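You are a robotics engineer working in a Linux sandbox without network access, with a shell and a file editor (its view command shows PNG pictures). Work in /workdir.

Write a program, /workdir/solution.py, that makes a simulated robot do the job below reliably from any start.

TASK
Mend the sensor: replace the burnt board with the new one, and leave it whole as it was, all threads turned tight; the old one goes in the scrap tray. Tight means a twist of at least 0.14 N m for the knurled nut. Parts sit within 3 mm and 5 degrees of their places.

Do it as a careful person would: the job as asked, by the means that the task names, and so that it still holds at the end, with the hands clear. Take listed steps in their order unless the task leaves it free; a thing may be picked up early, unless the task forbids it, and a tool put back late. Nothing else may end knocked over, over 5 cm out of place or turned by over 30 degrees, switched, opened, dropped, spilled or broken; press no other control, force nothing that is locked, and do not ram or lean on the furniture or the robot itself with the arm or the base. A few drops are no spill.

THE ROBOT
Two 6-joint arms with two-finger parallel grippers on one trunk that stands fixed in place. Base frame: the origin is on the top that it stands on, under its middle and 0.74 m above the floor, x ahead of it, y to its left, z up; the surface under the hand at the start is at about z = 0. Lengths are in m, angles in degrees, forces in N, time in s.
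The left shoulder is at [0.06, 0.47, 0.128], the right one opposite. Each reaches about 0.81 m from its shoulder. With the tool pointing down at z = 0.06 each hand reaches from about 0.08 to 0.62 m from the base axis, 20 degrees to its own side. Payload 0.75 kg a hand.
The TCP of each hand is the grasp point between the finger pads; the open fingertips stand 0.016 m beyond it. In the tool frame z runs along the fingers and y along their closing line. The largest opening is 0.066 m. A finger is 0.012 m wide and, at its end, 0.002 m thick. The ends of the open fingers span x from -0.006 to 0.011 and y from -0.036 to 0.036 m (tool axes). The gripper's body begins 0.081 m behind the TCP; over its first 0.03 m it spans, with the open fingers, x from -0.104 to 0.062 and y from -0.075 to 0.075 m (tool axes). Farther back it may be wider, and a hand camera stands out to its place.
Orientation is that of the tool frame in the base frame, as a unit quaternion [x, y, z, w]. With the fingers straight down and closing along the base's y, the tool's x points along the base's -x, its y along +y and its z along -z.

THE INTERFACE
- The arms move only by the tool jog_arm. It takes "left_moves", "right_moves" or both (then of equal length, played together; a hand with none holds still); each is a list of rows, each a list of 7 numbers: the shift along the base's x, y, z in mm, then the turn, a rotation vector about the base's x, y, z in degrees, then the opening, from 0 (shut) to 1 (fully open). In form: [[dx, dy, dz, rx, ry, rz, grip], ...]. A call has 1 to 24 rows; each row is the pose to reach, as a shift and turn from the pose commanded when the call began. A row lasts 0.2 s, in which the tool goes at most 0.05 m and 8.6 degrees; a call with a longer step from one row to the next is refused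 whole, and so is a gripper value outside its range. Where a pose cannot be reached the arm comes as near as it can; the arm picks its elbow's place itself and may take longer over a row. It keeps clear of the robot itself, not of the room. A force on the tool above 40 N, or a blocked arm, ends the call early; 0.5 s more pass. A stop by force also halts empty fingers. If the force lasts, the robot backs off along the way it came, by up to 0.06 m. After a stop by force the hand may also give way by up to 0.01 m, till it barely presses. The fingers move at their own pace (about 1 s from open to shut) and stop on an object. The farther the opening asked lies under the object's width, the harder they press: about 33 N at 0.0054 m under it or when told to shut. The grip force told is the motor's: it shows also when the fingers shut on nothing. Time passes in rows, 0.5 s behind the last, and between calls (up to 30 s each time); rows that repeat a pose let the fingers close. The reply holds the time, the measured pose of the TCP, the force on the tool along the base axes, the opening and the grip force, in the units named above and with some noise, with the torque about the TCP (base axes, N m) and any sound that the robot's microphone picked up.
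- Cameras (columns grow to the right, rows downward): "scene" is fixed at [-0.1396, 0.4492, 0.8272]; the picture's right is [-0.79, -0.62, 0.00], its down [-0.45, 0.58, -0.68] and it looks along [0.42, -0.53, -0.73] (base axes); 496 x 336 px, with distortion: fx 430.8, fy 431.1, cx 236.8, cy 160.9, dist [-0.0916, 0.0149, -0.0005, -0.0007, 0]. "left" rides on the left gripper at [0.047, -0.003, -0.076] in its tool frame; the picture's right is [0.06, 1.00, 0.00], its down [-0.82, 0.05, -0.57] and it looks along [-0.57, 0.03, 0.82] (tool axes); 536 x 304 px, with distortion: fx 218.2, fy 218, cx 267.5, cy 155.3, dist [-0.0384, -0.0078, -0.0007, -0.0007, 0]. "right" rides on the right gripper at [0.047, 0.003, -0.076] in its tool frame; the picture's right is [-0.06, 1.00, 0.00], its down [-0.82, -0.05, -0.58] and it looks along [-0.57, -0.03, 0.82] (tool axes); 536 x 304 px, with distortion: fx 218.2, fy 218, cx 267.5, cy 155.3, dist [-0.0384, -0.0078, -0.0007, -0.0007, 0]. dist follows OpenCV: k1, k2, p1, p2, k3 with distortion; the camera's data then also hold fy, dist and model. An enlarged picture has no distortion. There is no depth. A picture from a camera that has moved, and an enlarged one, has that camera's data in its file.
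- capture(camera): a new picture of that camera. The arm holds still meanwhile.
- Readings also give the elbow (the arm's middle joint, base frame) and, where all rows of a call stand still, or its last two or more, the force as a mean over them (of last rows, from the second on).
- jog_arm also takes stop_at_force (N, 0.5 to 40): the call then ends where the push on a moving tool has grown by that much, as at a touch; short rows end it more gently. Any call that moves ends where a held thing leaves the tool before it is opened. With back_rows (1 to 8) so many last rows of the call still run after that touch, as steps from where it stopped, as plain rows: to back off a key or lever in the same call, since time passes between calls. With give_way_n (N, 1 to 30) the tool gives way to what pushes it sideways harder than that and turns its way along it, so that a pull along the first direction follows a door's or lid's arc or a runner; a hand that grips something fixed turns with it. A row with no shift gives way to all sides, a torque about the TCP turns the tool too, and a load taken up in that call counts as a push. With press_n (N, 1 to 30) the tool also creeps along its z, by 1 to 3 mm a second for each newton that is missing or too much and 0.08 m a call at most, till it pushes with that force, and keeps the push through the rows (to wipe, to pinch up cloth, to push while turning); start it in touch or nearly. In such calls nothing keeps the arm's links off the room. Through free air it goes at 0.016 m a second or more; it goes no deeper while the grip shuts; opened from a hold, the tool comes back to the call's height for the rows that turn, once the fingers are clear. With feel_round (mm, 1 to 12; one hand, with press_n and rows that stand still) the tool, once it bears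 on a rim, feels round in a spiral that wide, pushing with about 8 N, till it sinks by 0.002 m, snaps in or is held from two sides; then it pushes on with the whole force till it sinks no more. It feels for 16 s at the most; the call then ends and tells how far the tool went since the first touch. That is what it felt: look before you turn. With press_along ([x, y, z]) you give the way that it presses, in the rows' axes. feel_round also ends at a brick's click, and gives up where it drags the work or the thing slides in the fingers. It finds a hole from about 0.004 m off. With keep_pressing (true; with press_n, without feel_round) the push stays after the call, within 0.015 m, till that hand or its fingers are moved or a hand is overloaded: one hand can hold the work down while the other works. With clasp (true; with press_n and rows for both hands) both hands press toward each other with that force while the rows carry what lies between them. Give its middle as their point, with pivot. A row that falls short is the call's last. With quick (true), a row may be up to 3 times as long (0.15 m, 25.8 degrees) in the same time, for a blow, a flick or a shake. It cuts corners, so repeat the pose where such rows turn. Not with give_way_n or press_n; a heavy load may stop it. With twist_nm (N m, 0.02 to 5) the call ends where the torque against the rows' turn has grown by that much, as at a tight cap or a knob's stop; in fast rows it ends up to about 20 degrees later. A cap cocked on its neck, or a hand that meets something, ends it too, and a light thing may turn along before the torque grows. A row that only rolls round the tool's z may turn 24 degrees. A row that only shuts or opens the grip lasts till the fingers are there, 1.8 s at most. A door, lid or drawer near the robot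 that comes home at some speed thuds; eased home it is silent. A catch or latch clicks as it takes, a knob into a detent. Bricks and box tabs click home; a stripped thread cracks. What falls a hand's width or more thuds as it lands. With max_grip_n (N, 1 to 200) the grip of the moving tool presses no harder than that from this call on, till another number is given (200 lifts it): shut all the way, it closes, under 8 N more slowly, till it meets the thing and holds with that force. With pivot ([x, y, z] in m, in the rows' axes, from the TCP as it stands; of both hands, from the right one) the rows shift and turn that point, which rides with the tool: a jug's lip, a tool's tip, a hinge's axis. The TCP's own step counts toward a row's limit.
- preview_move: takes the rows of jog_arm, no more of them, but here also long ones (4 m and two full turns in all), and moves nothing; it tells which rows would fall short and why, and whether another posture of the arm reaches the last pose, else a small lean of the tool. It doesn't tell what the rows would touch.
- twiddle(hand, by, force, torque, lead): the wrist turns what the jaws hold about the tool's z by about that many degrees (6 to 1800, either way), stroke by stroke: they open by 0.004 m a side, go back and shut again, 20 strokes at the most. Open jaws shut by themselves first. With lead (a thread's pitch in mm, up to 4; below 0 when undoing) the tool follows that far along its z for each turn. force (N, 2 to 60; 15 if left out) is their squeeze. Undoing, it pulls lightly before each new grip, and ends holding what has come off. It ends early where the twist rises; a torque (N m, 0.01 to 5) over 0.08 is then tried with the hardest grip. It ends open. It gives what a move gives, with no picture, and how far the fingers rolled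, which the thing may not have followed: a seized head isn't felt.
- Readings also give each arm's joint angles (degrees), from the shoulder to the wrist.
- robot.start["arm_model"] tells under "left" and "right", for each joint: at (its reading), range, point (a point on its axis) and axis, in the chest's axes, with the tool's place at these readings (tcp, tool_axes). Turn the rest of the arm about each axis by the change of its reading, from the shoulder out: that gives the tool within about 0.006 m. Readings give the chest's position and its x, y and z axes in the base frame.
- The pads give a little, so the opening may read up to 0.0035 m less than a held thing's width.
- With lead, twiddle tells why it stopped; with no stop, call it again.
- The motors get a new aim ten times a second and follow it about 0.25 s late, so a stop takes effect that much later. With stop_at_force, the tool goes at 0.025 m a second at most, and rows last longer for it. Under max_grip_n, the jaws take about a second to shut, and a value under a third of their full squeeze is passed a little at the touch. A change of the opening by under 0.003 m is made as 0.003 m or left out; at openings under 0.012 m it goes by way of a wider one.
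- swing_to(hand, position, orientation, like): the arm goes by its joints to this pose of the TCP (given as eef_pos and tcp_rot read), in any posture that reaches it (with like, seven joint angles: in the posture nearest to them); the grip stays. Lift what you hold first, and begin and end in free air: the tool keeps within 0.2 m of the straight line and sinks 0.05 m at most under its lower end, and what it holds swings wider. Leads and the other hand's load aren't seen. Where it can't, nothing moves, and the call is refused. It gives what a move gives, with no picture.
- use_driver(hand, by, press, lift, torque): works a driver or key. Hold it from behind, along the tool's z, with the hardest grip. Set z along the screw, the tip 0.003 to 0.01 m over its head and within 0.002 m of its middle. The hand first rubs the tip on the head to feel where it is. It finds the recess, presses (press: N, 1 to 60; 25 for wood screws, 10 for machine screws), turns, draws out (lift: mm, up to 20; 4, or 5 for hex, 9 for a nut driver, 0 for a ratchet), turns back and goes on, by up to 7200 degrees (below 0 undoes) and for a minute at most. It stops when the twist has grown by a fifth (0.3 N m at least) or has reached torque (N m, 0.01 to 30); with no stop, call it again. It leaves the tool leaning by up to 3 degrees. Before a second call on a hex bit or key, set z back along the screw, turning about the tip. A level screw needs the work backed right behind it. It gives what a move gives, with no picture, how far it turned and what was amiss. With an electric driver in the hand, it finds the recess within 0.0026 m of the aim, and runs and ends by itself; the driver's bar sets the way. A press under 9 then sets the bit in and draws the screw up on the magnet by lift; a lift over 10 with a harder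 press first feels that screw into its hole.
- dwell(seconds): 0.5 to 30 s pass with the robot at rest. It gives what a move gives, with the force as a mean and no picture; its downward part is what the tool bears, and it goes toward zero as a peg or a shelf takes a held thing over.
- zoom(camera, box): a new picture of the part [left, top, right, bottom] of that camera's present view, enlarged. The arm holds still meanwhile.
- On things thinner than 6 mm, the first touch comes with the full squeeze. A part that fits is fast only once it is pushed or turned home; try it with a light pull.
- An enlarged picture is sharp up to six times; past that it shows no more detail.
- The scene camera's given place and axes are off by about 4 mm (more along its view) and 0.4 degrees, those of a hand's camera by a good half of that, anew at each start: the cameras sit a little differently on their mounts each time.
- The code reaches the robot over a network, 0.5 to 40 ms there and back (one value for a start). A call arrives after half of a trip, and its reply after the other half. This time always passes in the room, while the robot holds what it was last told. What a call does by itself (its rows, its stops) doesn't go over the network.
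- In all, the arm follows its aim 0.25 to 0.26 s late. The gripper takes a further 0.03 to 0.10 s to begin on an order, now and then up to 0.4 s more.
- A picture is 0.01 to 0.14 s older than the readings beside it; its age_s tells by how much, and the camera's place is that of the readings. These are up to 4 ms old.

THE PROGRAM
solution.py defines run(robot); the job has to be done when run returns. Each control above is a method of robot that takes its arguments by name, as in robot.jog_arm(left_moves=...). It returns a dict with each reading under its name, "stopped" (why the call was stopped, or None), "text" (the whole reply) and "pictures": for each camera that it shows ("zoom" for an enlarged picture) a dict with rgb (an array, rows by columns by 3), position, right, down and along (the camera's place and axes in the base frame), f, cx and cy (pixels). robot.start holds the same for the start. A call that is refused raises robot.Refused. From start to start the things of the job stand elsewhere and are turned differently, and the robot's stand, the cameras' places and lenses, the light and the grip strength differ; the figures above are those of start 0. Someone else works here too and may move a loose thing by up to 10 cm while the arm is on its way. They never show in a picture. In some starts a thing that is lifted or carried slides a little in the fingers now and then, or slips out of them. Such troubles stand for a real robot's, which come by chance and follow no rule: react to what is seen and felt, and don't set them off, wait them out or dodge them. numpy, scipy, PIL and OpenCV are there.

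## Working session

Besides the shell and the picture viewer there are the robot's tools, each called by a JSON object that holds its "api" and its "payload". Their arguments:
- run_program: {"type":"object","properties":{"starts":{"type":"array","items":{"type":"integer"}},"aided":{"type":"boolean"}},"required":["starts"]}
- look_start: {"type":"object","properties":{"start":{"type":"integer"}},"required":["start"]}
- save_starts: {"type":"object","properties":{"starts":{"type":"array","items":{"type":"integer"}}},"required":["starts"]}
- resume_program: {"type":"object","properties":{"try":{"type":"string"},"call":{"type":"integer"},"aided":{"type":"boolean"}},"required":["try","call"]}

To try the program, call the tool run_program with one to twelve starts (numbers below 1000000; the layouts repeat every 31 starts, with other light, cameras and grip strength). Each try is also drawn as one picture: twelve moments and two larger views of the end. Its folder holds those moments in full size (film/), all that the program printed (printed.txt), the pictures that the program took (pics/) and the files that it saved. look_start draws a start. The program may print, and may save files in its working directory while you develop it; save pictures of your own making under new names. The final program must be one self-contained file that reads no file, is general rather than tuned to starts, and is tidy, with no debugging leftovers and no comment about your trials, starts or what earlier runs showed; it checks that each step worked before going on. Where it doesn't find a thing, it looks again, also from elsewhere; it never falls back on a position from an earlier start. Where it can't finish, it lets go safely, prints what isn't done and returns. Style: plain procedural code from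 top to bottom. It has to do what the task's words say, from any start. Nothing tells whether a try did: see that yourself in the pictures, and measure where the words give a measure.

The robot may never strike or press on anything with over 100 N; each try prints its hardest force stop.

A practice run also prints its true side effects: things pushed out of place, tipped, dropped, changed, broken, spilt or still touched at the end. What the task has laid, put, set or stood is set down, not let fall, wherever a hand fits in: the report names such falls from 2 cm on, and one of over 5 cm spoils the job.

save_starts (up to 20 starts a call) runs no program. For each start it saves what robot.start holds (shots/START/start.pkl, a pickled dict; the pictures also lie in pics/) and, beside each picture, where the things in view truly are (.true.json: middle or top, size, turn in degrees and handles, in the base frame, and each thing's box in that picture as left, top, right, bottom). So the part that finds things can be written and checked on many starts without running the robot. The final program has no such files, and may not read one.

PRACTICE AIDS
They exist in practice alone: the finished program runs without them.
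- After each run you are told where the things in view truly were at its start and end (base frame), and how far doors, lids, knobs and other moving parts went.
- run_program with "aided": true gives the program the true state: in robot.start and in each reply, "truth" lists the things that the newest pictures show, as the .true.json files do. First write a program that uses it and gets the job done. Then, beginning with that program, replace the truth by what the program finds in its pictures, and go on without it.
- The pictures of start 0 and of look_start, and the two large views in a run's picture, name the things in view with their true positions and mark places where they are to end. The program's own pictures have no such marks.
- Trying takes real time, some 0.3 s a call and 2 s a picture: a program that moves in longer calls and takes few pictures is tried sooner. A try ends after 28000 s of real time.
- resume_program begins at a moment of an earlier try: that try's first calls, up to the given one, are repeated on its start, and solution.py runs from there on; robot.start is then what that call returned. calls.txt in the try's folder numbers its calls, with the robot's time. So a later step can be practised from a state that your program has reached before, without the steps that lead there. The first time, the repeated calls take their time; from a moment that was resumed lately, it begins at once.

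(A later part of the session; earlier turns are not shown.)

```bash
cd /workdir && sed -n 142,349p runs/016_start13/log.txt | cut -c1-150
```

```text
[247 363] STEP 4 put the bezel on
[249 364]    rec 0.89 n424 (0.2 0.2 -1.0 0.1 -0.1 -0.1) tilt 0.1
[250 365]   go z49 (-1.3 -5.8 1.0 -0.9 0.1 0.4) F(-0.5 0.3 2.8) Tz-0.02 w66.0 
[251 365]    rec 0.91 n419 (-0.2 0.9 0.4 0.4 -0.2 -0.0) tilt 0.5
[251 365]  located right bezel (149.8 -189.7 -0.6 -108.4) [(147, -192, 0, -108.0, 0)]  4
[253 368]   settle True (-0.8 1.0 0.7 -0.2 -0.0 0.1)
[254 369]   go z1 (0.7 0.8 0.2 -0.3 -0.1 0.5) F(1.1 -0.1 3.8) Tz0.02 w66.0 
[259 373]   settle True (-0.6 0.7 0.8 -0.3 0.1 0.5)
[261 375]   shut bezel (147.8 -191.3 18.7) F(0.3 2.4 -0.1) Tz0.00 w49.2 
[262 377]   go z18 (-0.7 0.3 1.4 -0.2 0.0 0.1) F(-0.7 0.9 -6.0) Tz-0.02 w49.2 
[265 381]    rec 0.70 n175 (-0.6 0.5 -0.2 1.0 0.4 -0.1) tilt 1.1
[267 382]    rec 0.91 n371 (-0.1 0.3 0.4 0.2 -0.3 -0.1) tilt 0.4
[267 382]   grasp True (-2.3 0.3 -18.9 0.3 -0.0 -0.6) [(290, -76, 94, -44.0, 0)] [(289, -76, 0, -44.0, 0)]
[275 389]   settle True (-0.4 -0.1 -0.3 -0.1 0.2 0.0)
[276 391]   go z78 (-0.6 -1.4 1.8 0.0 -0.1 -0.3) F(0.9 1.0 1.8) Tz-0.04 w49.2 
[277 391]    rec 0.88 n371 (-0.1 -0.0 -0.0 -0.4 0.1 0.0) tilt 0.4
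[277 391]   grasp True (-2.3 0.3 -18.9 -0.2 0.1 -0.6) [(289, -77, 76, -44.0, 0)] [(289, -76, 0, -44.0, 0)]
[278 393]   go z61 (-0.7 -0.3 0.8 -0.2 -0.1 -0.1) F(1.5 2.2 7.9) Tz-0.09 w49.2 
[283 398]    rec 0.00 n551 (0.8 0.5 0.4 -0.6 0.8 -0.1) tilt 1.0
[283 398]    rec 0.83 n676 (0.9 0.6 0.3 0.1 0.1 -0.0) tilt 0.1
[285 399]    rec 0.00 n545 (0.4 -0.2 -0.0 -0.4 0.1 -0.1) tilt 0.4
[285 399]    rec 0.82 n669 (-1.8 -0.2 0.3 0.0 0.9 0.0) tilt 0.9
[285 399]    rec 0.77 n418 (0.2 0.0 -0.3 0.1 0.4 0.1) tilt 0.4
[285 399]  located right sensor (292.1 -73.4 0.5 135.3) [(289, -76, 0, -44.0, 0)] {} 5
[285 399] STEP 5 screw the near nut on
[288 403]    rec 0.66 n96 (0.1 0.1 -0.9 0.3 0.9 0.0) tilt 0.9
[290 405]    rec 0.59 n94 (-0.0 0.8 0.8 0.2 0.4 0.0) tilt 0.4
[290 405]  located right near nut (219.8 -137.7 -0.1 -115.9) [(217, -140, 0, -71.0, 0), (255, -181, 0, -57.0, 0)]  5
[293 407]   settle True (0.9 0.0 0.8 -0.3 0.6 -0.1)
[294 409]   go z5 (0.5 0.4 1.2 -0.1 -0.0 0.3) F(0.5 1.1 2.6) Tz-0.05 w42.0 
[299 413]   settle True (0.0 -0.1 -0.0 0.4 -0.1 -0.0)
[301 415]   shut near nut (220.1 -136.9 20.8) F(-0.4 1.0 -0.5) Tz-0.05 w18.8 
[302 416]   go z20 (0.4 3.8 1.9 0.4 -0.3 0.2) F(1.1 0.9 -5.4) Tz0.01 w18.8 
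[305 420]    rec 0.55 n156 (-0.8 0.4 -0.3 0.4 0.8 0.0) tilt 0.9
[307 422]    rec 0.61 n67 (-0.5 0.2 -0.1 0.2 1.3 0.0) tilt 1.4
[307 422]   grasp True (0.6 0.2 -21.1 0.2 0.6 -0.0) [(262, -49, 97, 0.0, 0), (255, -181, 0, -57.0, 0)] [(289, -76, 0, -44.0, 0)]
[310 425]   settle True (0.1 0.2 -1.2 -0.4 -0.1 -0.1)
[311 427]   go z80 (-0.9 -0.4 -2.0 -0.0 0.2 -0.1) F(1.5 2.0 5.2) Tz0.00 w18.8 
[312 427]    rec 0.57 n67 (-0.1 0.0 0.1 0.6 0.9 -0.0) tilt 1.1
[312 427]   grasp True (0.6 0.2 -21.0 0.8 1.5 -0.0) [(261, -50, 73, 0.0, 0), (255, -181, 0, -57.0, 0)] [(289, -76, 0, -44.0, 0)]
[313 428]   go z77 (-0.9 -0.5 0.5 0.1 0.4 0.0) F(-5.8 -10.7 1.1) Tz-0.01 w18.8 
[318 433]    rec 0.78 n677 (1.1 0.8 0.2 -0.0 -0.0 0.3) tilt 0.0
[318 433]    rec 0.84 n703 (1.1 0.8 0.1 0.0 -0.0 0.3) tilt 0.0
[320 434]    rec 0.78 n669 (-2.3 -0.1 0.2 0.0 1.0 -0.1) tilt 1.0
[320 434]    rec 0.82 n704 (-2.1 -0.1 0.2 0.0 0.9 -0.1) tilt 0.9
[320 434]    rec 0.74 n91 (0.2 -0.1 2.4 -0.0 -0.4 -0.0) tilt 0.5
[320 434]  located right sensor (291.7 -73.8 0.3 135.5) [(289, -76, 0, -44.0, 0)] {'near nut': np.float64(72.4)} 6
[326 440]   settle True (-0.8 0.4 -1.2 -0.7 1.0 0.5)
[327 442]   go z77 (-1.4 0.5 -3.1 -0.1 0.1 0.4) F(0.1 1.2 3.5) Tz-0.02 w32.0 
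[330 444]   settle True (-0.2 -0.8 0.8 -0.1 -0.4 -0.0)
[332 446]   shut near nut (263.9 -48.3 94.1) F(3.0 6.1 0.7) Tz0.02 w18.8 
[333 447]   go z76 (0.1 -0.1 2.0 0.0 0.0 -0.0) F(1.9 4.2 12.0) Tz-0.05 w18.8 
[334 451]   roll -330 wr-164 sl0.9 (264.2 -48.5 93.0) F(0.5 2.5 9.2) Tz-0.01 w18.8 
[341 459]   settle False (-2.2 -2.6 -4.2 -0.8 0.4 0.2)
[343 461]   shut near nut (262.7 -49.7 88.4) F(-2.9 -7.3 -0.3) Tz0.03 w17.6 
[344 462]   go z70 (0.1 -0.1 2.0 0.0 0.1 -0.0) F(-5.1 -11.0 8.6) Tz-0.03 w17.6 
[345 466]   roll -330 wr-164 sl0.6 (264.1 -50.5 87.2) F(-3.7 -9.3 6.6) Tz0.05 w17.6 
[352 475]   settle True (0.8 0.4 -1.0 -0.4 0.7 0.3)
[354 477]   shut near nut (264.8 -47.3 91.0) F(2.0 4.7 5.0) Tz-0.01 w18.4 
[355 481]   roll -330 wr-164 sl0.5 (263.4 -47.3 89.9) F(1.3 1.8 0.3) Tz0.05 w17.6 
[360 488]   settle True (0.4 -0.2 0.9 0.2 -0.1 -0.0)
[362 490]   shut near nut (264.7 -47.0 92.6) F(1.9 4.3 3.1) Tz-0.02 w18.4 
[364 498]   roll -330 wr-165 sl0.3 (260.8 -47.7 91.5) F(-3.9 -5.4 -5.6) Tz0.04 w18.4 
[368 504]   settle True (-0.1 -0.2 -0.2 0.3 -1.0 0.1)
[370 506]   shut near nut (262.5 -46.8 91.3) F(0.6 1.5 0.6) Tz0.01 w17.6 
[372 516]   roll -330 wr-165 sl0.5 (257.1 -44.9 90.2) F(-1.6 -0.1 -0.5) Tz0.05 w17.2 
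[379 525]   settle True (-0.4 -0.4 0.5 0.7 -0.9 -0.3)
[381 527] PRINT Trying again: the fingers did not get the near nut
[386 535]    rec 0.76 n676 (5.7 4.6 0.2 0.6 -1.2 4.0) tilt 1.3
[386 535]    rec 0.74 n701 (5.7 4.6 0.1 0.5 -1.2 4.0) tilt 1.3
[388 536]    rec 0.78 n668 (-1.2 0.6 -0.0 0.6 0.2 -0.2) tilt 0.6
[388 536]    rec 0.75 n703 (-1.2 0.6 -0.1 0.6 0.2 -0.2) tilt 0.6
[388 536]    rec 0.70 n91 (0.1 0.4 -0.9 -0.1 -0.2 -0.0) tilt 0.2
[388 536]  located right sensor (286.6 -74.2 0.2 139.3) [(283, -76, 0, -40.0, 0)] {'near nut': np.float64(69.1)} 6
[390 538]   go z105 (-4.2 -1.7 -5.1 -0.3 -0.0 0.3) F(-3.3 -7.4 -0.7) Tz0.02 w31.6 
[395 543]   settle True (0.4 0.7 2.0 -0.6 -0.1 0.0)
[396 544]   go z75 (-0.8 -1.9 -0.9 -0.7 0.3 -0.1) F(0.2 1.9 2.4) Tz0.06 w31.6 
[398 546]   settle True (-0.1 0.5 0.0 0.3 -0.1 0.0)
[400 548]   shut near nut (256.6 -49.9 89.4) F(1.8 4.7 0.3) Tz-0.06 w18.4 
[402 556]   roll -330 wr-165 sl0.3 (255.6 -50.8 88.8) F(0.8 3.5 -0.2) Tz0.01 w18.4 
[406 562]   settle True (0.2 -0.3 -0.1 0.5 -0.2 0.1)
[408 564]   shut near nut (257.1 -49.3 90.5) F(1.3 5.4 0.8) Tz0.01 w17.6 
[409 570]   roll -330 wr-47 sl0.1 (254.1 -49.8 89.9) F(-0.2 -1.3 -0.9) Tz-0.08 w17.6 stopped in row 18 (right hand): the torque grew by the amount ask
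[411 572]   roll -4 wr-49 sl2.0 (254.1 -49.7 89.9) F(1.2 2.3 -3.3) Tz0.19 w17.6 
[412 573]   roll -4 wr-53 sl2.4 (254.1 -49.5 89.9) F(-0.6 -1.0 -3.4) Tz0.17 w17.6 
[413 574]   roll -4 wr-57 sl2.5 (254.2 -49.4 89.9) F(0.6 0.9 -2.0) Tz0.22 w17.6 
[414 575]   roll -4 wr-61 sl2.7 (254.1 -49.2 89.9) F(0.6 1.5 -2.0) Tz0.22 w17.6 
[415 576]   roll -4 wr-64 sl2.7 (254.2 -49.0 89.9) F(0.1 0.6 -2.6) Tz0.27 w17.6 
[416 577]   roll -4 wr-69 sl2.6 (254.3 -48.8 90.0) F(0.0 1.5 -2.1) Tz0.28 w17.6 
[422 587]    rec 0.77 n678 (1.3 0.5 0.1 0.1 0.1 -0.6) tilt 0.2
[422 587]    rec 0.75 n702 (2.9 0.5 0.2 0.1 -1.1 -0.6) tilt 1.1
[424 588]    rec 0.78 n668 (-0.7 -0.3 -0.2 0.1 0.2 -0.1) tilt 0.2
[424 588]    rec 0.76 n703 (-0.6 -0.3 -0.2 0.1 0.2 -0.1) tilt 0.2
[424 588]    rec 0.65 n91 (0.1 0.1 -2.2 -0.0 -0.3 -0.0) tilt 0.3
[424 588]  located right sensor (285.8 -73.5 -0.1 138.6) [(282, -76, 0, -41.0, 0)] {'near nut': np.float64(67.8)} 6
[424 588] STEP 6 screw the far nut on
[425 589]   go z105 (-0.4 0.0 6.9 0.9 -0.8 -0.4) F(0.0 0.6 -4.7) Tz0.02 w65.6 
[427 593]    rec 0.67 n96 (-0.5 0.3 -0.6 0.2 0.7 0.0) tilt 0.8
[429 594]    rec 0.57 n94 (-0.1 0.4 0.7 0.2 0.5 0.0) tilt 0.5
[429 594]  located right far nut (257.5 -178.6 0.1 -124.8) [(254, -51, 67, -21.0, 0), (255, -181, 0, -57.0, 0)]  6
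[431 596]   settle True (0.3 -1.0 0.4 -0.0 0.4 -0.2)
[432 598]   go z5 (-1.8 -0.6 -1.6 0.0 0.2 -0.1) F(0.4 1.0 3.3) Tz-0.05 w41.6 
[433 598]   settle True (0.3 0.1 -0.8 0.3 -0.4 0.1)
[435 601]   shut far nut (256.5 -177.3 19.9) F(1.4 2.4 0.2) Tz-0.02 w17.6 
[436 602]   go z19 (0.9 2.2 -0.8 0.5 -0.2 0.2) F(0.4 0.2 -5.7) Tz0.04 w17.6 
[439 607]    rec 0.51 n164 (3.4 -6.8 -1.8 -2.8 -1.7 -0.4) tilt 3.3
[439 607] PRINT Trying again: the sensor no longer stands where it did
[441 609]   go z108 (0.5 0.2 2.0 0.2 -0.3 0.0) F(1.6 1.8 -3.6) Tz0.02 w17.6 
[441 609]  spot far nut (350.0 -180.0 -90.0)
[444 612]    rec 0.67 n60 (-0.4 0.1 -0.3 0.2 1.4 -0.0) tilt 1.3
[444 612]   grasp True (0.4 0.1 -20.0 0.0 0.5 -0.1) [(254, -51, 67, -21.0, 0), (343, -186, 39, -22.0, 0)] [(282, -76, 0, -41.0, 0)]
[446 616]   go z3 (-1.7 -0.5 2.1 -0.1 0.2 0.3) F(0.6 0.7 10.7) Tz-0.01 w17.6 
[452 623]    rec 0.79 n704 (1.6 0.3 0.4 0.1 -1.1 0.1) tilt 1.1
[452 623]    rec 0.76 n744 (1.6 0.3 0.4 0.1 -1.1 0.1) tilt 1.1
[453 624]   go z96 (-2.4 -6.3 -5.6 -0.8 0.4 -0.1) F(2.2 5.7 1.2) Tz0.03 w65.6 
[454 624]    rec 0.82 n697 (-0.8 0.2 -0.1 0.1 0.2 -0.1) tilt 0.2
[454 624]    rec 0.78 n713 (-0.8 0.2 -0.1 0.2 0.2 -0.1) tilt 0.3
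[454 624]    rec 0.00 n84 (-0.4 0.2 -2.4 -0.1 0.2 0.0) tilt 0.2
[454 624]  located right sensor (285.8 -73.8 0.3 138.5) [(282, -76, 0, -41.0, 0)] {'near nut': 67.0} 6
[455 625]   go z105 (0.9 2.9 9.4 1.2 -0.6 0.2) F(1.1 1.5 -3.8) Tz0.00 w65.6 
[457 629]    rec 0.70 n96 (0.1 -0.6 -0.3 0.7 0.5 0.0) tilt 0.8
[459 630]    rec 0.62 n95 (0.3 0.6 0.4 0.5 0.3 0.0) tilt 0.6
[459 630]  located right far nut (348.1 -181.1 0.1 -89.7) [(254, -51, 67, -21.0, 0), (345, -183, 0, -21.0, 0)]  6
[461 632]   settle True (-0.0 -0.4 -0.2 -0.3 0.5 0.1)
[462 634]   go z5 (-1.3 -2.1 0.0 -0.0 0.1 0.2) F(0.2 0.6 3.8) Tz-0.05 w41.6 
[463 634]   settle True (-0.5 0.0 -0.8 0.4 -0.3 -0.2)
[465 637]   shut far nut (346.7 -181.6 19.6) F(5.6 5.3 0.0) Tz-0.02 w17.6 
[466 638]   go z19 (-0.6 0.1 -1.9 0.0 0.1 0.2) F(-0.9 0.6 -5.8) Tz0.04 w17.6 
[469 643]    rec 0.55 n157 (0.3 -0.2 0.1 0.2 -0.2 0.1) tilt 0.3
[471 644]    rec 0.63 n62 (-0.4 0.3 0.9 0.3 1.6 0.0) tilt 1.4
[471 644]   grasp True (-1.6 0.3 -18.6 0.4 1.2 0.2) [(254, -51, 67, -21.0, 0), (313, -100, 95, 71.0, 0)] [(282, -76, 0, -41.0, 0)]
[474 648]   settle True (-0.3 -0.1 -0.0 -0.5 -0.0 0.3)
[475 649]   go z77 (-1.4 0.9 -1.4 -0.4 -0.0 0.2) F(0.7 1.0 4.4) Tz0.04 w17.6 
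[476 649]    rec 0.54 n62 (0.0 -0.1 0.3 -0.1 1.3 0.0) tilt 1.1
[476 649]    rec 0.54 n62 (0.0 -0.1 0.4 0.0 1.5 0.0) tilt 1.2
[476 649]   grasp False (-1.6 0.3 -18.6 0.4 1.2 0.2) [(253, -51, 67, -21.0, 0), (311, -101, 73, 71.0, 0)] [(282, -76, 0, -41.0, 0)]
[477 650]   go z74 (-1.4 0.9 1.0 0.0 -0.3 0.2) F(4.9 8.1 0.6) Tz-0.03 w17.6 
[482 655]    rec 0.78 n702 (0.5 0.3 0.4 0.1 0.1 -0.1) tilt 0.1
[482 655]    rec 0.83 n733 (0.4 0.3 0.4 0.0 0.3 -0.1) tilt 0.3
[484 657]    rec 0.79 n696 (-0.8 0.1 -0.2 0.1 0.2 -0.1) tilt 0.2
[484 657]    rec 0.83 n721 (-0.8 0.1 -0.2 0.1 0.4 -0.1) tilt 0.4
[484 657]    rec 0.81 n84 (0.2 0.0 3.5 -0.0 -0.3 0.0) tilt 0.3
[484 657]  located right sensor (285.3 -73.7 0.2 138.3) [(282, -76, 0, -41.0, 0)] {'near nut': 67.0, 'far nut': np.float64(73.5)} 7
[489 662]   settle True (-1.0 0.1 2.5 -0.6 -1.0 0.2)
[490 663]   go z77 (-1.0 -0.9 0.2 0.2 -0.4 0.1) F(0.2 1.7 2.7) Tz0.02 w32.0 
[492 665]   settle True (0.9 0.1 -0.8 0.1 -0.5 0.1)
[494 667]   shut far nut (314.2 -98.0 94.5) F(-2.7 -3.3 -0.1) Tz0.03 w17.6 
[495 668]   go z77 (0.0 -0.1 1.9 0.0 -0.0 -0.0) F(2.3 4.1 10.3) Tz-0.01 w17.6 
[496 673]   roll -330 wr-165 sl-0.3 (313.5 -98.0 92.4) F(0.0 -2.2 0.9) Tz-0.01 w17.6 
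[503 682]   settle True (-0.2 -0.1 -0.1 0.8 -0.7 -0.1)
[505 683]   shut far nut (313.6 -99.3 92.8) F(0.2 1.4 -0.1) Tz0.03 w18.4 
[506 684]   go z75 (0.0 -0.1 1.9 0.1 -0.1 0.0) F(2.6 6.1 12.5) Tz-0.05 w18.4 
[507 690]   roll -330 wr-166 sl-0.4 (313.0 -100.0 90.2) F(-1.3 -1.5 2.0) Tz0.00 w17.6 
[514 698]   settle False (1.1 -1.6 -0.6 1.6 -1.6 -0.0)
[516 700]   shut far nut (314.0 -99.8 91.3) F(3.9 6.5 0.6) Tz0.00 w18.4 
[517 701]   go z73 (-0.0 0.0 2.0 -0.0 -0.0 -0.1) F(2.0 1.1 10.3) Tz-0.06 w18.4 
[518 706]   roll -330 wr-165 sl-0.2 (313.1 -99.9 89.0) F(-1.4 -2.5 0.2) Tz0.07 w17.6 
[525 714]   settle False (-0.2 -0.6 -0.1 2.9 -2.0 -0.4)
[527 716]   shut far nut (314.8 -100.7 92.4) F(1.7 2.4 -0.1) Tz0.00 w18.4 
[528 722]   roll -330 wr-165 sl0.2 (313.7 -102.2 91.3) F(-2.5 -5.6 -0.6) Tz0.10 w17.2 
[535 731]   settle False (-0.3 -1.3 -0.6 2.9 -1.9 -0.2)
[537 733]   shut far nut (316.6 -102.9 90.9) F(2.1 3.4 1.9) Tz-0.06 w16.4 
[537 733] PRINT Trying again: the far nut is not where it was seen
[542 740]    rec 0.80 n706 (-2.8 3.5 0.3 -0.2 -0.8 -4.6) tilt 0.8
[542 740]    rec 0.84 n745 (-2.8 3.6 0.4 -0.1 -0.9 -4.5) tilt 1.0
[544 741]    rec 0.80 n698 (-0.8 0.1 -0.2 -0.1 0.3 -0.1) tilt 0.3
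[544 741]    rec 0.82 n729 (-0.7 0.1 -0.2 -0.1 0.1 -0.1) tilt 0.2
[544 741]    rec 0.81 n82 (0.3 -0.2 0.4 -0.0 -0.3 -0.0) tilt 0.3
[544 741]  located right sensor (286.0 -79.7 0.1 133.6) [(283, -81, 0, -46.0, 0)] {'near nut': 67.0, 'far nut': np.float64(70.4)} 7
[548 746]   settle True (-0.8 0.4 2.1 -1.1 -0.8 0.1)
[549 747]   go z76 (-2.5 -0.0 0.5 -0.6 -0.0 -0.0) F(0.4 0.3 3.4) Tz0.03 w32.0 
[554 751]   settle False (1.5 0.8 2.3 0.1 -0.3 0.0)
[556 753]   shut far nut (313.1 -106.0 93.8) F(4.2 6.1 0.6) Tz-0.02 w18.8 
[557 758]   roll -330 wr-165 sl0.1 (311.2 -107.6 93.1) F(-3.4 -6.8 -2.5) Tz0.10 w18.4 
[562 765]   settle True (-0.4 -0.0 -1.0 0.9 -0.6 -0.0)
[564 767]   shut far nut (312.9 -107.5 90.7) F(1.2 1.4 -0.7) Tz-0.01 w17.6 
[566 775]   roll -330 wr-165 sl-0.2 (310.6 -108.4 89.6) F(-2.2 -4.2 0.4) Tz0.08 w17.6 
[573 783]   settle False (-0.6 -0.9 -0.8 1.3 -1.0 -0.2)
[575 785]   shut far nut (311.7 -109.3 89.0) F(-0.6 -0.4 -0.6) Tz-0.01 w18.4 
[576 794]   roll -330 wr-121 sl-0.4 (309.8 -110.2 88.4) F(-0.5 -0.6 0.4) Tz-0.14 w17.6 stopped in row 23 (right hand): the torque grew by the amount a
[578 796]   roll -4 wr-123 sl2.3 (309.7 -110.6 88.1) F(3.7 5.4 5.1) Tz0.21 w18.0 
[579 796]   roll -4 wr-127 sl1.9 (309.7 -110.7 88.1) F(3.4 4.1 6.5) Tz0.18 w18.0 
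[580 798]   roll -4 wr-131 sl2.1 (309.7 -110.7 88.0) F(2.0 2.6 3.1) Tz0.25 w18.0 
[581 799]   roll -4 wr-135 sl1.9 (309.7 -110.6 88.0) F(4.5 7.0 2.8) Tz0.26 w18.0 
[582 800]   roll -4 wr-139 sl2.6 (309.4 -110.7 87.9) F(2.6 3.3 0.5) Tz0.35 w18.0 
[589 812]    rec 0.78 n700 (-0.1 1.6 -0.1 -0.4 -0.5 -2.5) tilt 0.6
[589 812]    rec 0.81 n741 (-0.1 1.6 -0.0 -0.4 -0.7 -2.5) tilt 0.8
[591 814]    rec 0.80 n696 (-0.7 -0.3 0.1 -0.4 0.5 -0.0) tilt 0.6
[591 814]    rec 0.81 n717 (-0.7 -0.3 0.1 -0.4 0.5 -0.0) tilt 0.6
[591 814]    rec 0.77 n83 (0.1 -0.5 -1.9 -0.0 -0.3 0.0) tilt 0.3
[591 814]  located right sensor (285.1 -81.9 0.1 131.1) [(282, -84, 0, -48.0, 0)] {'near nut': 67.0, 'far nut': np.float64(68.1)} 7
[591 814] STEP 7 check that the near nut has stayed tight
[596 819]   go z96 (-2.1 1.7 -5.7 0.2 -1.0 -0.2) F(-2.0 -3.3 -4.2) Tz0.03 w32.0 
[599 822]   settle True (0.6 0.5 1.0 0.9 -1.2 -0.2)
[600 823]   go z74 (0.8 1.1 1.4 0.4 -0.4 -0.2) F(0.7 0.8 4.2) Tz-0.01 w32.0 
[605 827]   settle False (0.7 -1.1 1.0 0.0 -0.1 0.2)
[607 829]   shut near nut (259.8 -53.5 91.8) F(-1.4 -0.1 0.7) Tz-0.02 w18.4 
[609 830]   roll -4 wr162 sl0.4 (259.7 -53.6 91.9) F(0.5 1.7 -0.7) Tz0.07 w18.0 
[610 832]   roll -4 wr158 sl0.3 (258.7 -54.3 92.0) F(-2.8 -2.5 -1.4) Tz0.02 w17.6 
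[611 832]   roll -4 wr154 sl1.2 (258.8 -54.2 92.0) F(-0.2 -0.6 -0.6) Tz0.09 w17.6 
[612 833]   roll -4 wr151 sl1.9 (258.7 -54.1 92.1) F(1.0 3.4 0.2) Tz0.29 w17.6 
[617 840]    rec 0.78 n720 (1.4 0.4 -0.1 -0.3 -0.7 0.6) tilt 0.7
[617 840]    rec 0.76 n746 (1.5 0.9 -1.6 0.3 -0.5 0.7) tilt 0.6
[619 842]    rec 0.79 n702 (-1.1 -1.0 0.2 -0.4 0.5 -0.2) tilt 0.6
[619 842]    rec 0.77 n736 (-1.1 -1.0 0.2 -0.4 0.5 -0.1) tilt 0.6
[619 842]    rec 0.67 n91 (0.1 -0.3 -2.4 -0.1 -0.2 -0.0) tilt 0.2
[619 842]  located right sensor (285.0 -82.0 0.1 131.5) [(282, -84, 0, -48.0, 0)] {'far nut': 67.0, 'near nut': np.float64(67.6)} 7
[619 842] PRINT The sensor is mended, both nuts are tight and the burnt board is in the scrap tray.
```

```bash
cd /workdir; wc -l src/*.py; cat mk.sh; cat src/10_geometry.py src/20_arm.py
```

```text
   76 src/10_geometry.py
  199 src/20_arm.py
  304 src/30_vision.py
  154 src/40_parts.py
  268 src/50_moves.py
  303 src/60_job.py
   18 src/90_run.py
 1322 total
#!/bin/bash
# usage: mk.sh [RESUME] [ONLY]
cd /workdir; (cat src/*.py dev.py; echo "RESUME=${1:-None};ONLY=${2:-None}"; cat log.py) > solution.py; python3 -m py_compile solution.py && echo ok
import cv2
import numpy as np
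from numpy.linalg import inv, norm
from scipy import ndimage
from scipy.optimize import least_squares
from scipy.spatial.transform import Rotation


class Trouble(Exception):
    """A step that could not be brought about."""


class Slip(Trouble):
    """The held thing has left the fingers."""


# ---------------------------------------------------------------- poses

def pose(shift=(0, 0, 0), turn=(0, 0, 0)):
    T = np.eye(4)
    T[:3, :3] = Rotation.from_rotvec(np.array(turn, float), degrees=True).as_matrix()
    T[:3, 3] = shift
    return T


def frame(axes, metres):
    """The pose with these three axes and this origin."""
    u, _, v = np.linalg.svd(np.array(axes, float).T)
    T = pose(np.array(metres) * 1000)
    T[:3, :3] = u @ v
    return T


def flat(x, y, z=0, yaw=0):
    return pose((x, y, z), (0, 0, yaw))


def turn_of(T):
    return Rotation.from_matrix(T[:3, :3]).as_rotvec(degrees=True)


def yaw_of(T):
    return np.degrees(np.arctan2(T[1, 0], T[0, 0]))


def tilt_of(T):
    return np.degrees(np.arccos(np.clip(T[2, 2], -1, 1)))


def levelled(T, z=None):
    return flat(T[0, 3], T[1, 3], T[2, 3] if z is None else z, yaw_of(T))


def raised(T, dz):
    return pose((0, 0, dz)) @ T


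def gap(A, B):
    """Shift and turn that lead from pose A to pose B, in the common axes."""
    return np.r_[B[:3, 3] - A[:3, 3], turn_of(B @ inv(A))]


def apply(T, points):
    return np.asarray(points, float) @ T[:3, :3].T + T[:3, 3]


def wrap(angle, period=360):
    return (angle + period / 2) % period - period / 2


def box_distance(x, y, a, b, r=0):
    """Signed distance from a rectangle with half sides a and b and corner radius r."""
    u, v = abs(x) - a + r, abs(y) - b + r
    return np.hypot(np.maximum(u, 0), np.maximum(v, 0)) + np.minimum(np.maximum(u, v), 0) - r


# ---------------------------------------------------------------- the arms

JOINTS = [0, 1, 3, 4, 5, 6]
FRICTION = np.array([0.12, 0.67, 0.49, 0.17, 0.2, 0.17])  # how far a moving joint trails its order
OPENING = 66.0
TIP = 16.0  # from the TCP to the fingertips
DOWN = pose(turn=(180, 0, 0))


def new_arm(robot, side):
    start = robot.start
    model = start["arm_model"][side]
    chest = frame(start["chest axes"], start["chest position"])
    axes = np.array(model["axis"])[JOINTS] @ chest[:3, :3].T
    arm = dict(robot=robot, side=side, at=np.array(model["at"])[JOINTS],
               limits=np.array(model["range"])[JOINTS], axes=axes / norm(axes, axis=1)[:, None],
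               points=apply(chest, np.array(model["point"])[JOINTS] * 1000),
               home=chest @ frame(model["tool_axes"], model["tcp"]), lens=start["pictures"][side],
               offset=np.zeros(6), opening=OPENING, views=[], held=None, table=None, resting=False, aligned=False)
    read(arm, start)
    T = forward(arm, arm["q"])[0]
    arm["mount"] = inv(T) @ given_camera(arm["lens"])
    arm["order"] = solve(arm, flat(*T[:3, 3], 90 * round(yaw_of(T) / 90)) @ DOWN, arm["q"])
    arm["sag"] = arm["order"] - arm["q"]
    return arm


def forward(arm, q):
    """Tool pose and Jacobian at joint angles q."""
    T, points, axes = np.eye(4), [], []
    for point, axis, angle in zip(arm["points"], arm["axes"], np.radians(q - arm["at"])):
        points.append(T[:3, :3] @ point + T[:3, 3])
        axes.append(T[:3, :3] @ axis)
        step = np.eye(4)
        step[:3, :3] = cv2.Rodrigues(axis * angle)[0]
        step[:3, 3] = point - step[:3, :3] @ point
        T = T @ step
    T = T @ arm["home"]
    return T, np.vstack([np.radians(np.cross(axes, T[:3, 3] - np.array(points))).T, np.array(axes).T])


def solve(arm, goal, q):
    for _ in range(25):
        T, J = forward(arm, q)
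        miss = gap(T, goal)
        if norm(miss) < 0.005:
            return q
        step = np.linalg.solve(J.T @ J + 1e-4 * np.eye(6), J.T @ miss)
        q = q + step * min(1, 15 / abs(step).max())
    return None


def joints_for(arm, goal):
    """The joint readings at which the tool truly has this pose; None if it is out of reach."""
    q = arm["at"].copy()
    out = goal[:2, 3] - arm["points"][0, :2]
    was = arm["home"][:2, 3] - arm["points"][0, :2]
    swing = wrap(np.degrees(np.arctan2(out[1], out[0]) - np.arctan2(was[1], was[0])))
    q[0] += swing * np.sign(arm["axes"][0, 2])
    q[5] += wrap(yaw_of(goal) - yaw_of(arm["home"]) - swing) * np.sign(arm["axes"][5, 2])
    q = solve(arm, goal, q)
    if q is None:
        return None
    q = q - arm["offset"]
    q[5] = wrap(q[5])
    return q if np.all((q > arm["limits"][:, 0] + 3) & (q < arm["limits"][:, 1] - 3)) else None


def read(arm, reply):
    """Takes over a reply's readings; joint angles and TCP pose together are finer than either."""
    side = arm["side"]
    q = np.array(reply[side + "_joint angles"])[JOINTS]
    T, J = forward(arm, q)
    told = frame(Rotation.from_quat(reply[side + "_tcp_rot"]).as_matrix().T, reply[side + "_eef_pos"])
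    arm["q"] = q + np.linalg.solve(J.T @ J + 4 * np.eye(6), J.T @ gap(T, told))
    arm["width"] = reply[side + "_grip_width"] * 1000
    arm["force"] = np.array(reply[side + "_wrist_force"])
    arm["reply"] = reply


def tool(arm):
    return forward(arm, arm["q"] + arm["offset"])[0]


def camera(arm):
    return tool(arm) @ arm["mount"]


def slack(arm):
    """How far the order to each joint leads it; within FRICTION, the joint stays where it is."""
    return arm["order"] - arm["sag"] - arm["q"]


def play(arm, orders, opening=None, **options):
    """Gives the joints these orders in turn, as rows of jog_arm. Returns why it was stopped, if so."""
    opening = arm["opening"] = arm["opening"] if opening is None else opening
    path, last = [], arm["order"]
    for order in orders:
        change = gap(forward(arm, last)[0], forward(arm, order)[0])
        rolling = not np.any((order - last)[:5])
        count = int(abs(order - last)[5] / 23.5 if rolling else max(norm(change[:3]) / 45, norm(change[3:]) / 8)) + 1
        path += [last + (order - last) * (k + 1) / count for k in range(count)]
        last = order
    for first in range(0, len(path), 24):
        begin = forward(arm, arm["order"])[0]
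        rows = [[*gap(begin, forward(arm, order)[0]).tolist(), opening / OPENING] for order in path[first:first + 24]]
        read(arm, arm["robot"].jog_arm(**{arm["side"] + "_moves": rows}, **options))
        stopped, held = arm["reply"]["stopped"], arm["held"]
        arm["order"] = arm["q"] if stopped else path[first + len(rows) - 1]
        if held and arm["width"] < held["width"] - 5:
            arm["held"] = None
            raise Slip("the %s slipped from the fingers" % held["name"])
        if stopped:
            return stopped
    return None


def learn_sag(arm, before):
    """After a move through free air, each joint that moved trails its order by its friction."""
    moved = arm["q"] - before
    lead = np.where(abs(moved) > 0.4, np.sign(moved) * FRICTION, np.clip(slack(arm), -1.5 * FRICTION, 1.5 * FRICTION))
    arm["sag"] = np.where((np.arange(6) < 3) | (abs(moved) > 1) | (abs(slack(arm)) > 0.5),
                          arm["order"] - arm["q"] - lead, arm["sag"])


def go(arm, goal, step=35.0, opening=None, free=True, **options):
    """Takes the tool along a straight line to the goal, by so many mm a row, leading each joint by its friction."""
    begin, end = arm["q"], joints_for(arm, goal)
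    if end is None:
        raise Trouble("a place is out of the %s arm's reach" % arm["side"])
    origin = tool(arm)
    way = goal[:3, 3] - origin[:3, 3]
    swing = max(norm(turn_of(goal @ inv(origin))), abs(end - begin)[5] - abs(end - begin)[0])
    count = int(1.15 * max(norm(way) / step, swing / min(6.5, step / 3))) + 1
    path = [begin]
    for share in np.arange(1, count + 1) / count:
        share -= 0.15 * np.sin(2 * np.pi * share) / (2 * np.pi)
        q = begin + share * (end - begin) + arm["offset"]
        T = forward(arm, q)[0]
        T[:3, 3] = origin[:3, 3] + share * way
        straight = solve(arm, T, q)
        path.append((q if straight is None else straight) - arm["offset"])
    lead, orders = np.clip(slack(arm), -FRICTION, FRICTION), []
    for k in range(count):
        lead = np.where(abs(path[k + 1] - path[k]) > 0.03 / count, np.sign(path[k + 1] - path[k]) * FRICTION, lead)
        orders += [q + arm["sag"] + lead for q in (path[k:k + 2] if k == 0 and step < 20 else path[k + 1:k + 2])]
    stopped = play(arm, orders, opening, **options)
    if free and not stopped:
        learn_sag(arm, path[max(0, count - 3)] if count > 3 else begin)
    return stopped


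def settle(arm, goal, within=0.5, height=1.0, lean=0.8, tries=12, free=True):
    """Creeps to the goal, leaving the finest part to the wrist. Tells whether it got there."""
    scale = np.array([within, within, height, lean, lean, within])
    for attempt in range(tries + 1):
        T, J = forward(arm, arm["q"] + arm["offset"])
        miss = gap(T, goal) / scale
        there = max(norm(miss[:2]), abs(miss[2]), norm(miss[3:5]), abs(miss[5])) < 1
        if there or attempt == tries:
            return there
        J = J / scale[:, None]
        used = np.ones(6, bool)
        for _ in range(2):
            move = np.linalg.solve((J * used).T @ (J * used) + np.diag([8, 8, 8, 1, 1, 1]), (J * used).T @ miss)
            used = abs(move) > 0.05
        way, before = np.where(abs(move) > 0.03, np.sign(move), 0), arm["q"]
        stopped = play(arm, [arm["order"] + move + way * np.maximum(0.8 * FRICTION - way * slack(arm), 0)])
        if free and not stopped:
            learn_sag(arm, before)


def relax(arm):
    """Takes the strain off the joints, so that they don't creep."""
    play(arm, [arm["q"] + arm["sag"]])


def set_fingers(arm, opening, **options):
    play(arm, [arm["order"]] * 2, opening, **options)


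def wrist(arm, q=None):
    """The wrist's roll; above zero is anticlockwise seen from above."""
    return (arm["q"] if q is None else q)[5] * np.sign(arm["axes"][5, 2])


def with_wrist(arm, goal, angle):
    """The goal, turned about the tool's axis so that the wrist has this roll."""
    reachable = [(turn, q) for turn in (0, 90) for q in [joints_for(arm, goal @ flat(0, 0, 0, turn))] if q is not None]
    if not reachable:
        raise Trouble("a place is out of the %s arm's reach" % arm["side"])
    return goal @ flat(0, 0, 0, reachable[0][0] + wrist(arm, reachable[0][1]) - angle)


def roll(arm, angle, opening, step=23.0, **options):
    """Sets the fingers, then rolls the wrist alone by this angle."""
    count = int(abs(angle) / step) + 1
    change = np.array([0, 0, 0, 0, 0, angle * np.sign(arm["axes"][5, 2])])
    return play(arm, [arm["order"] + change * k / count for k in range(count + 1)], opening, **options)
```

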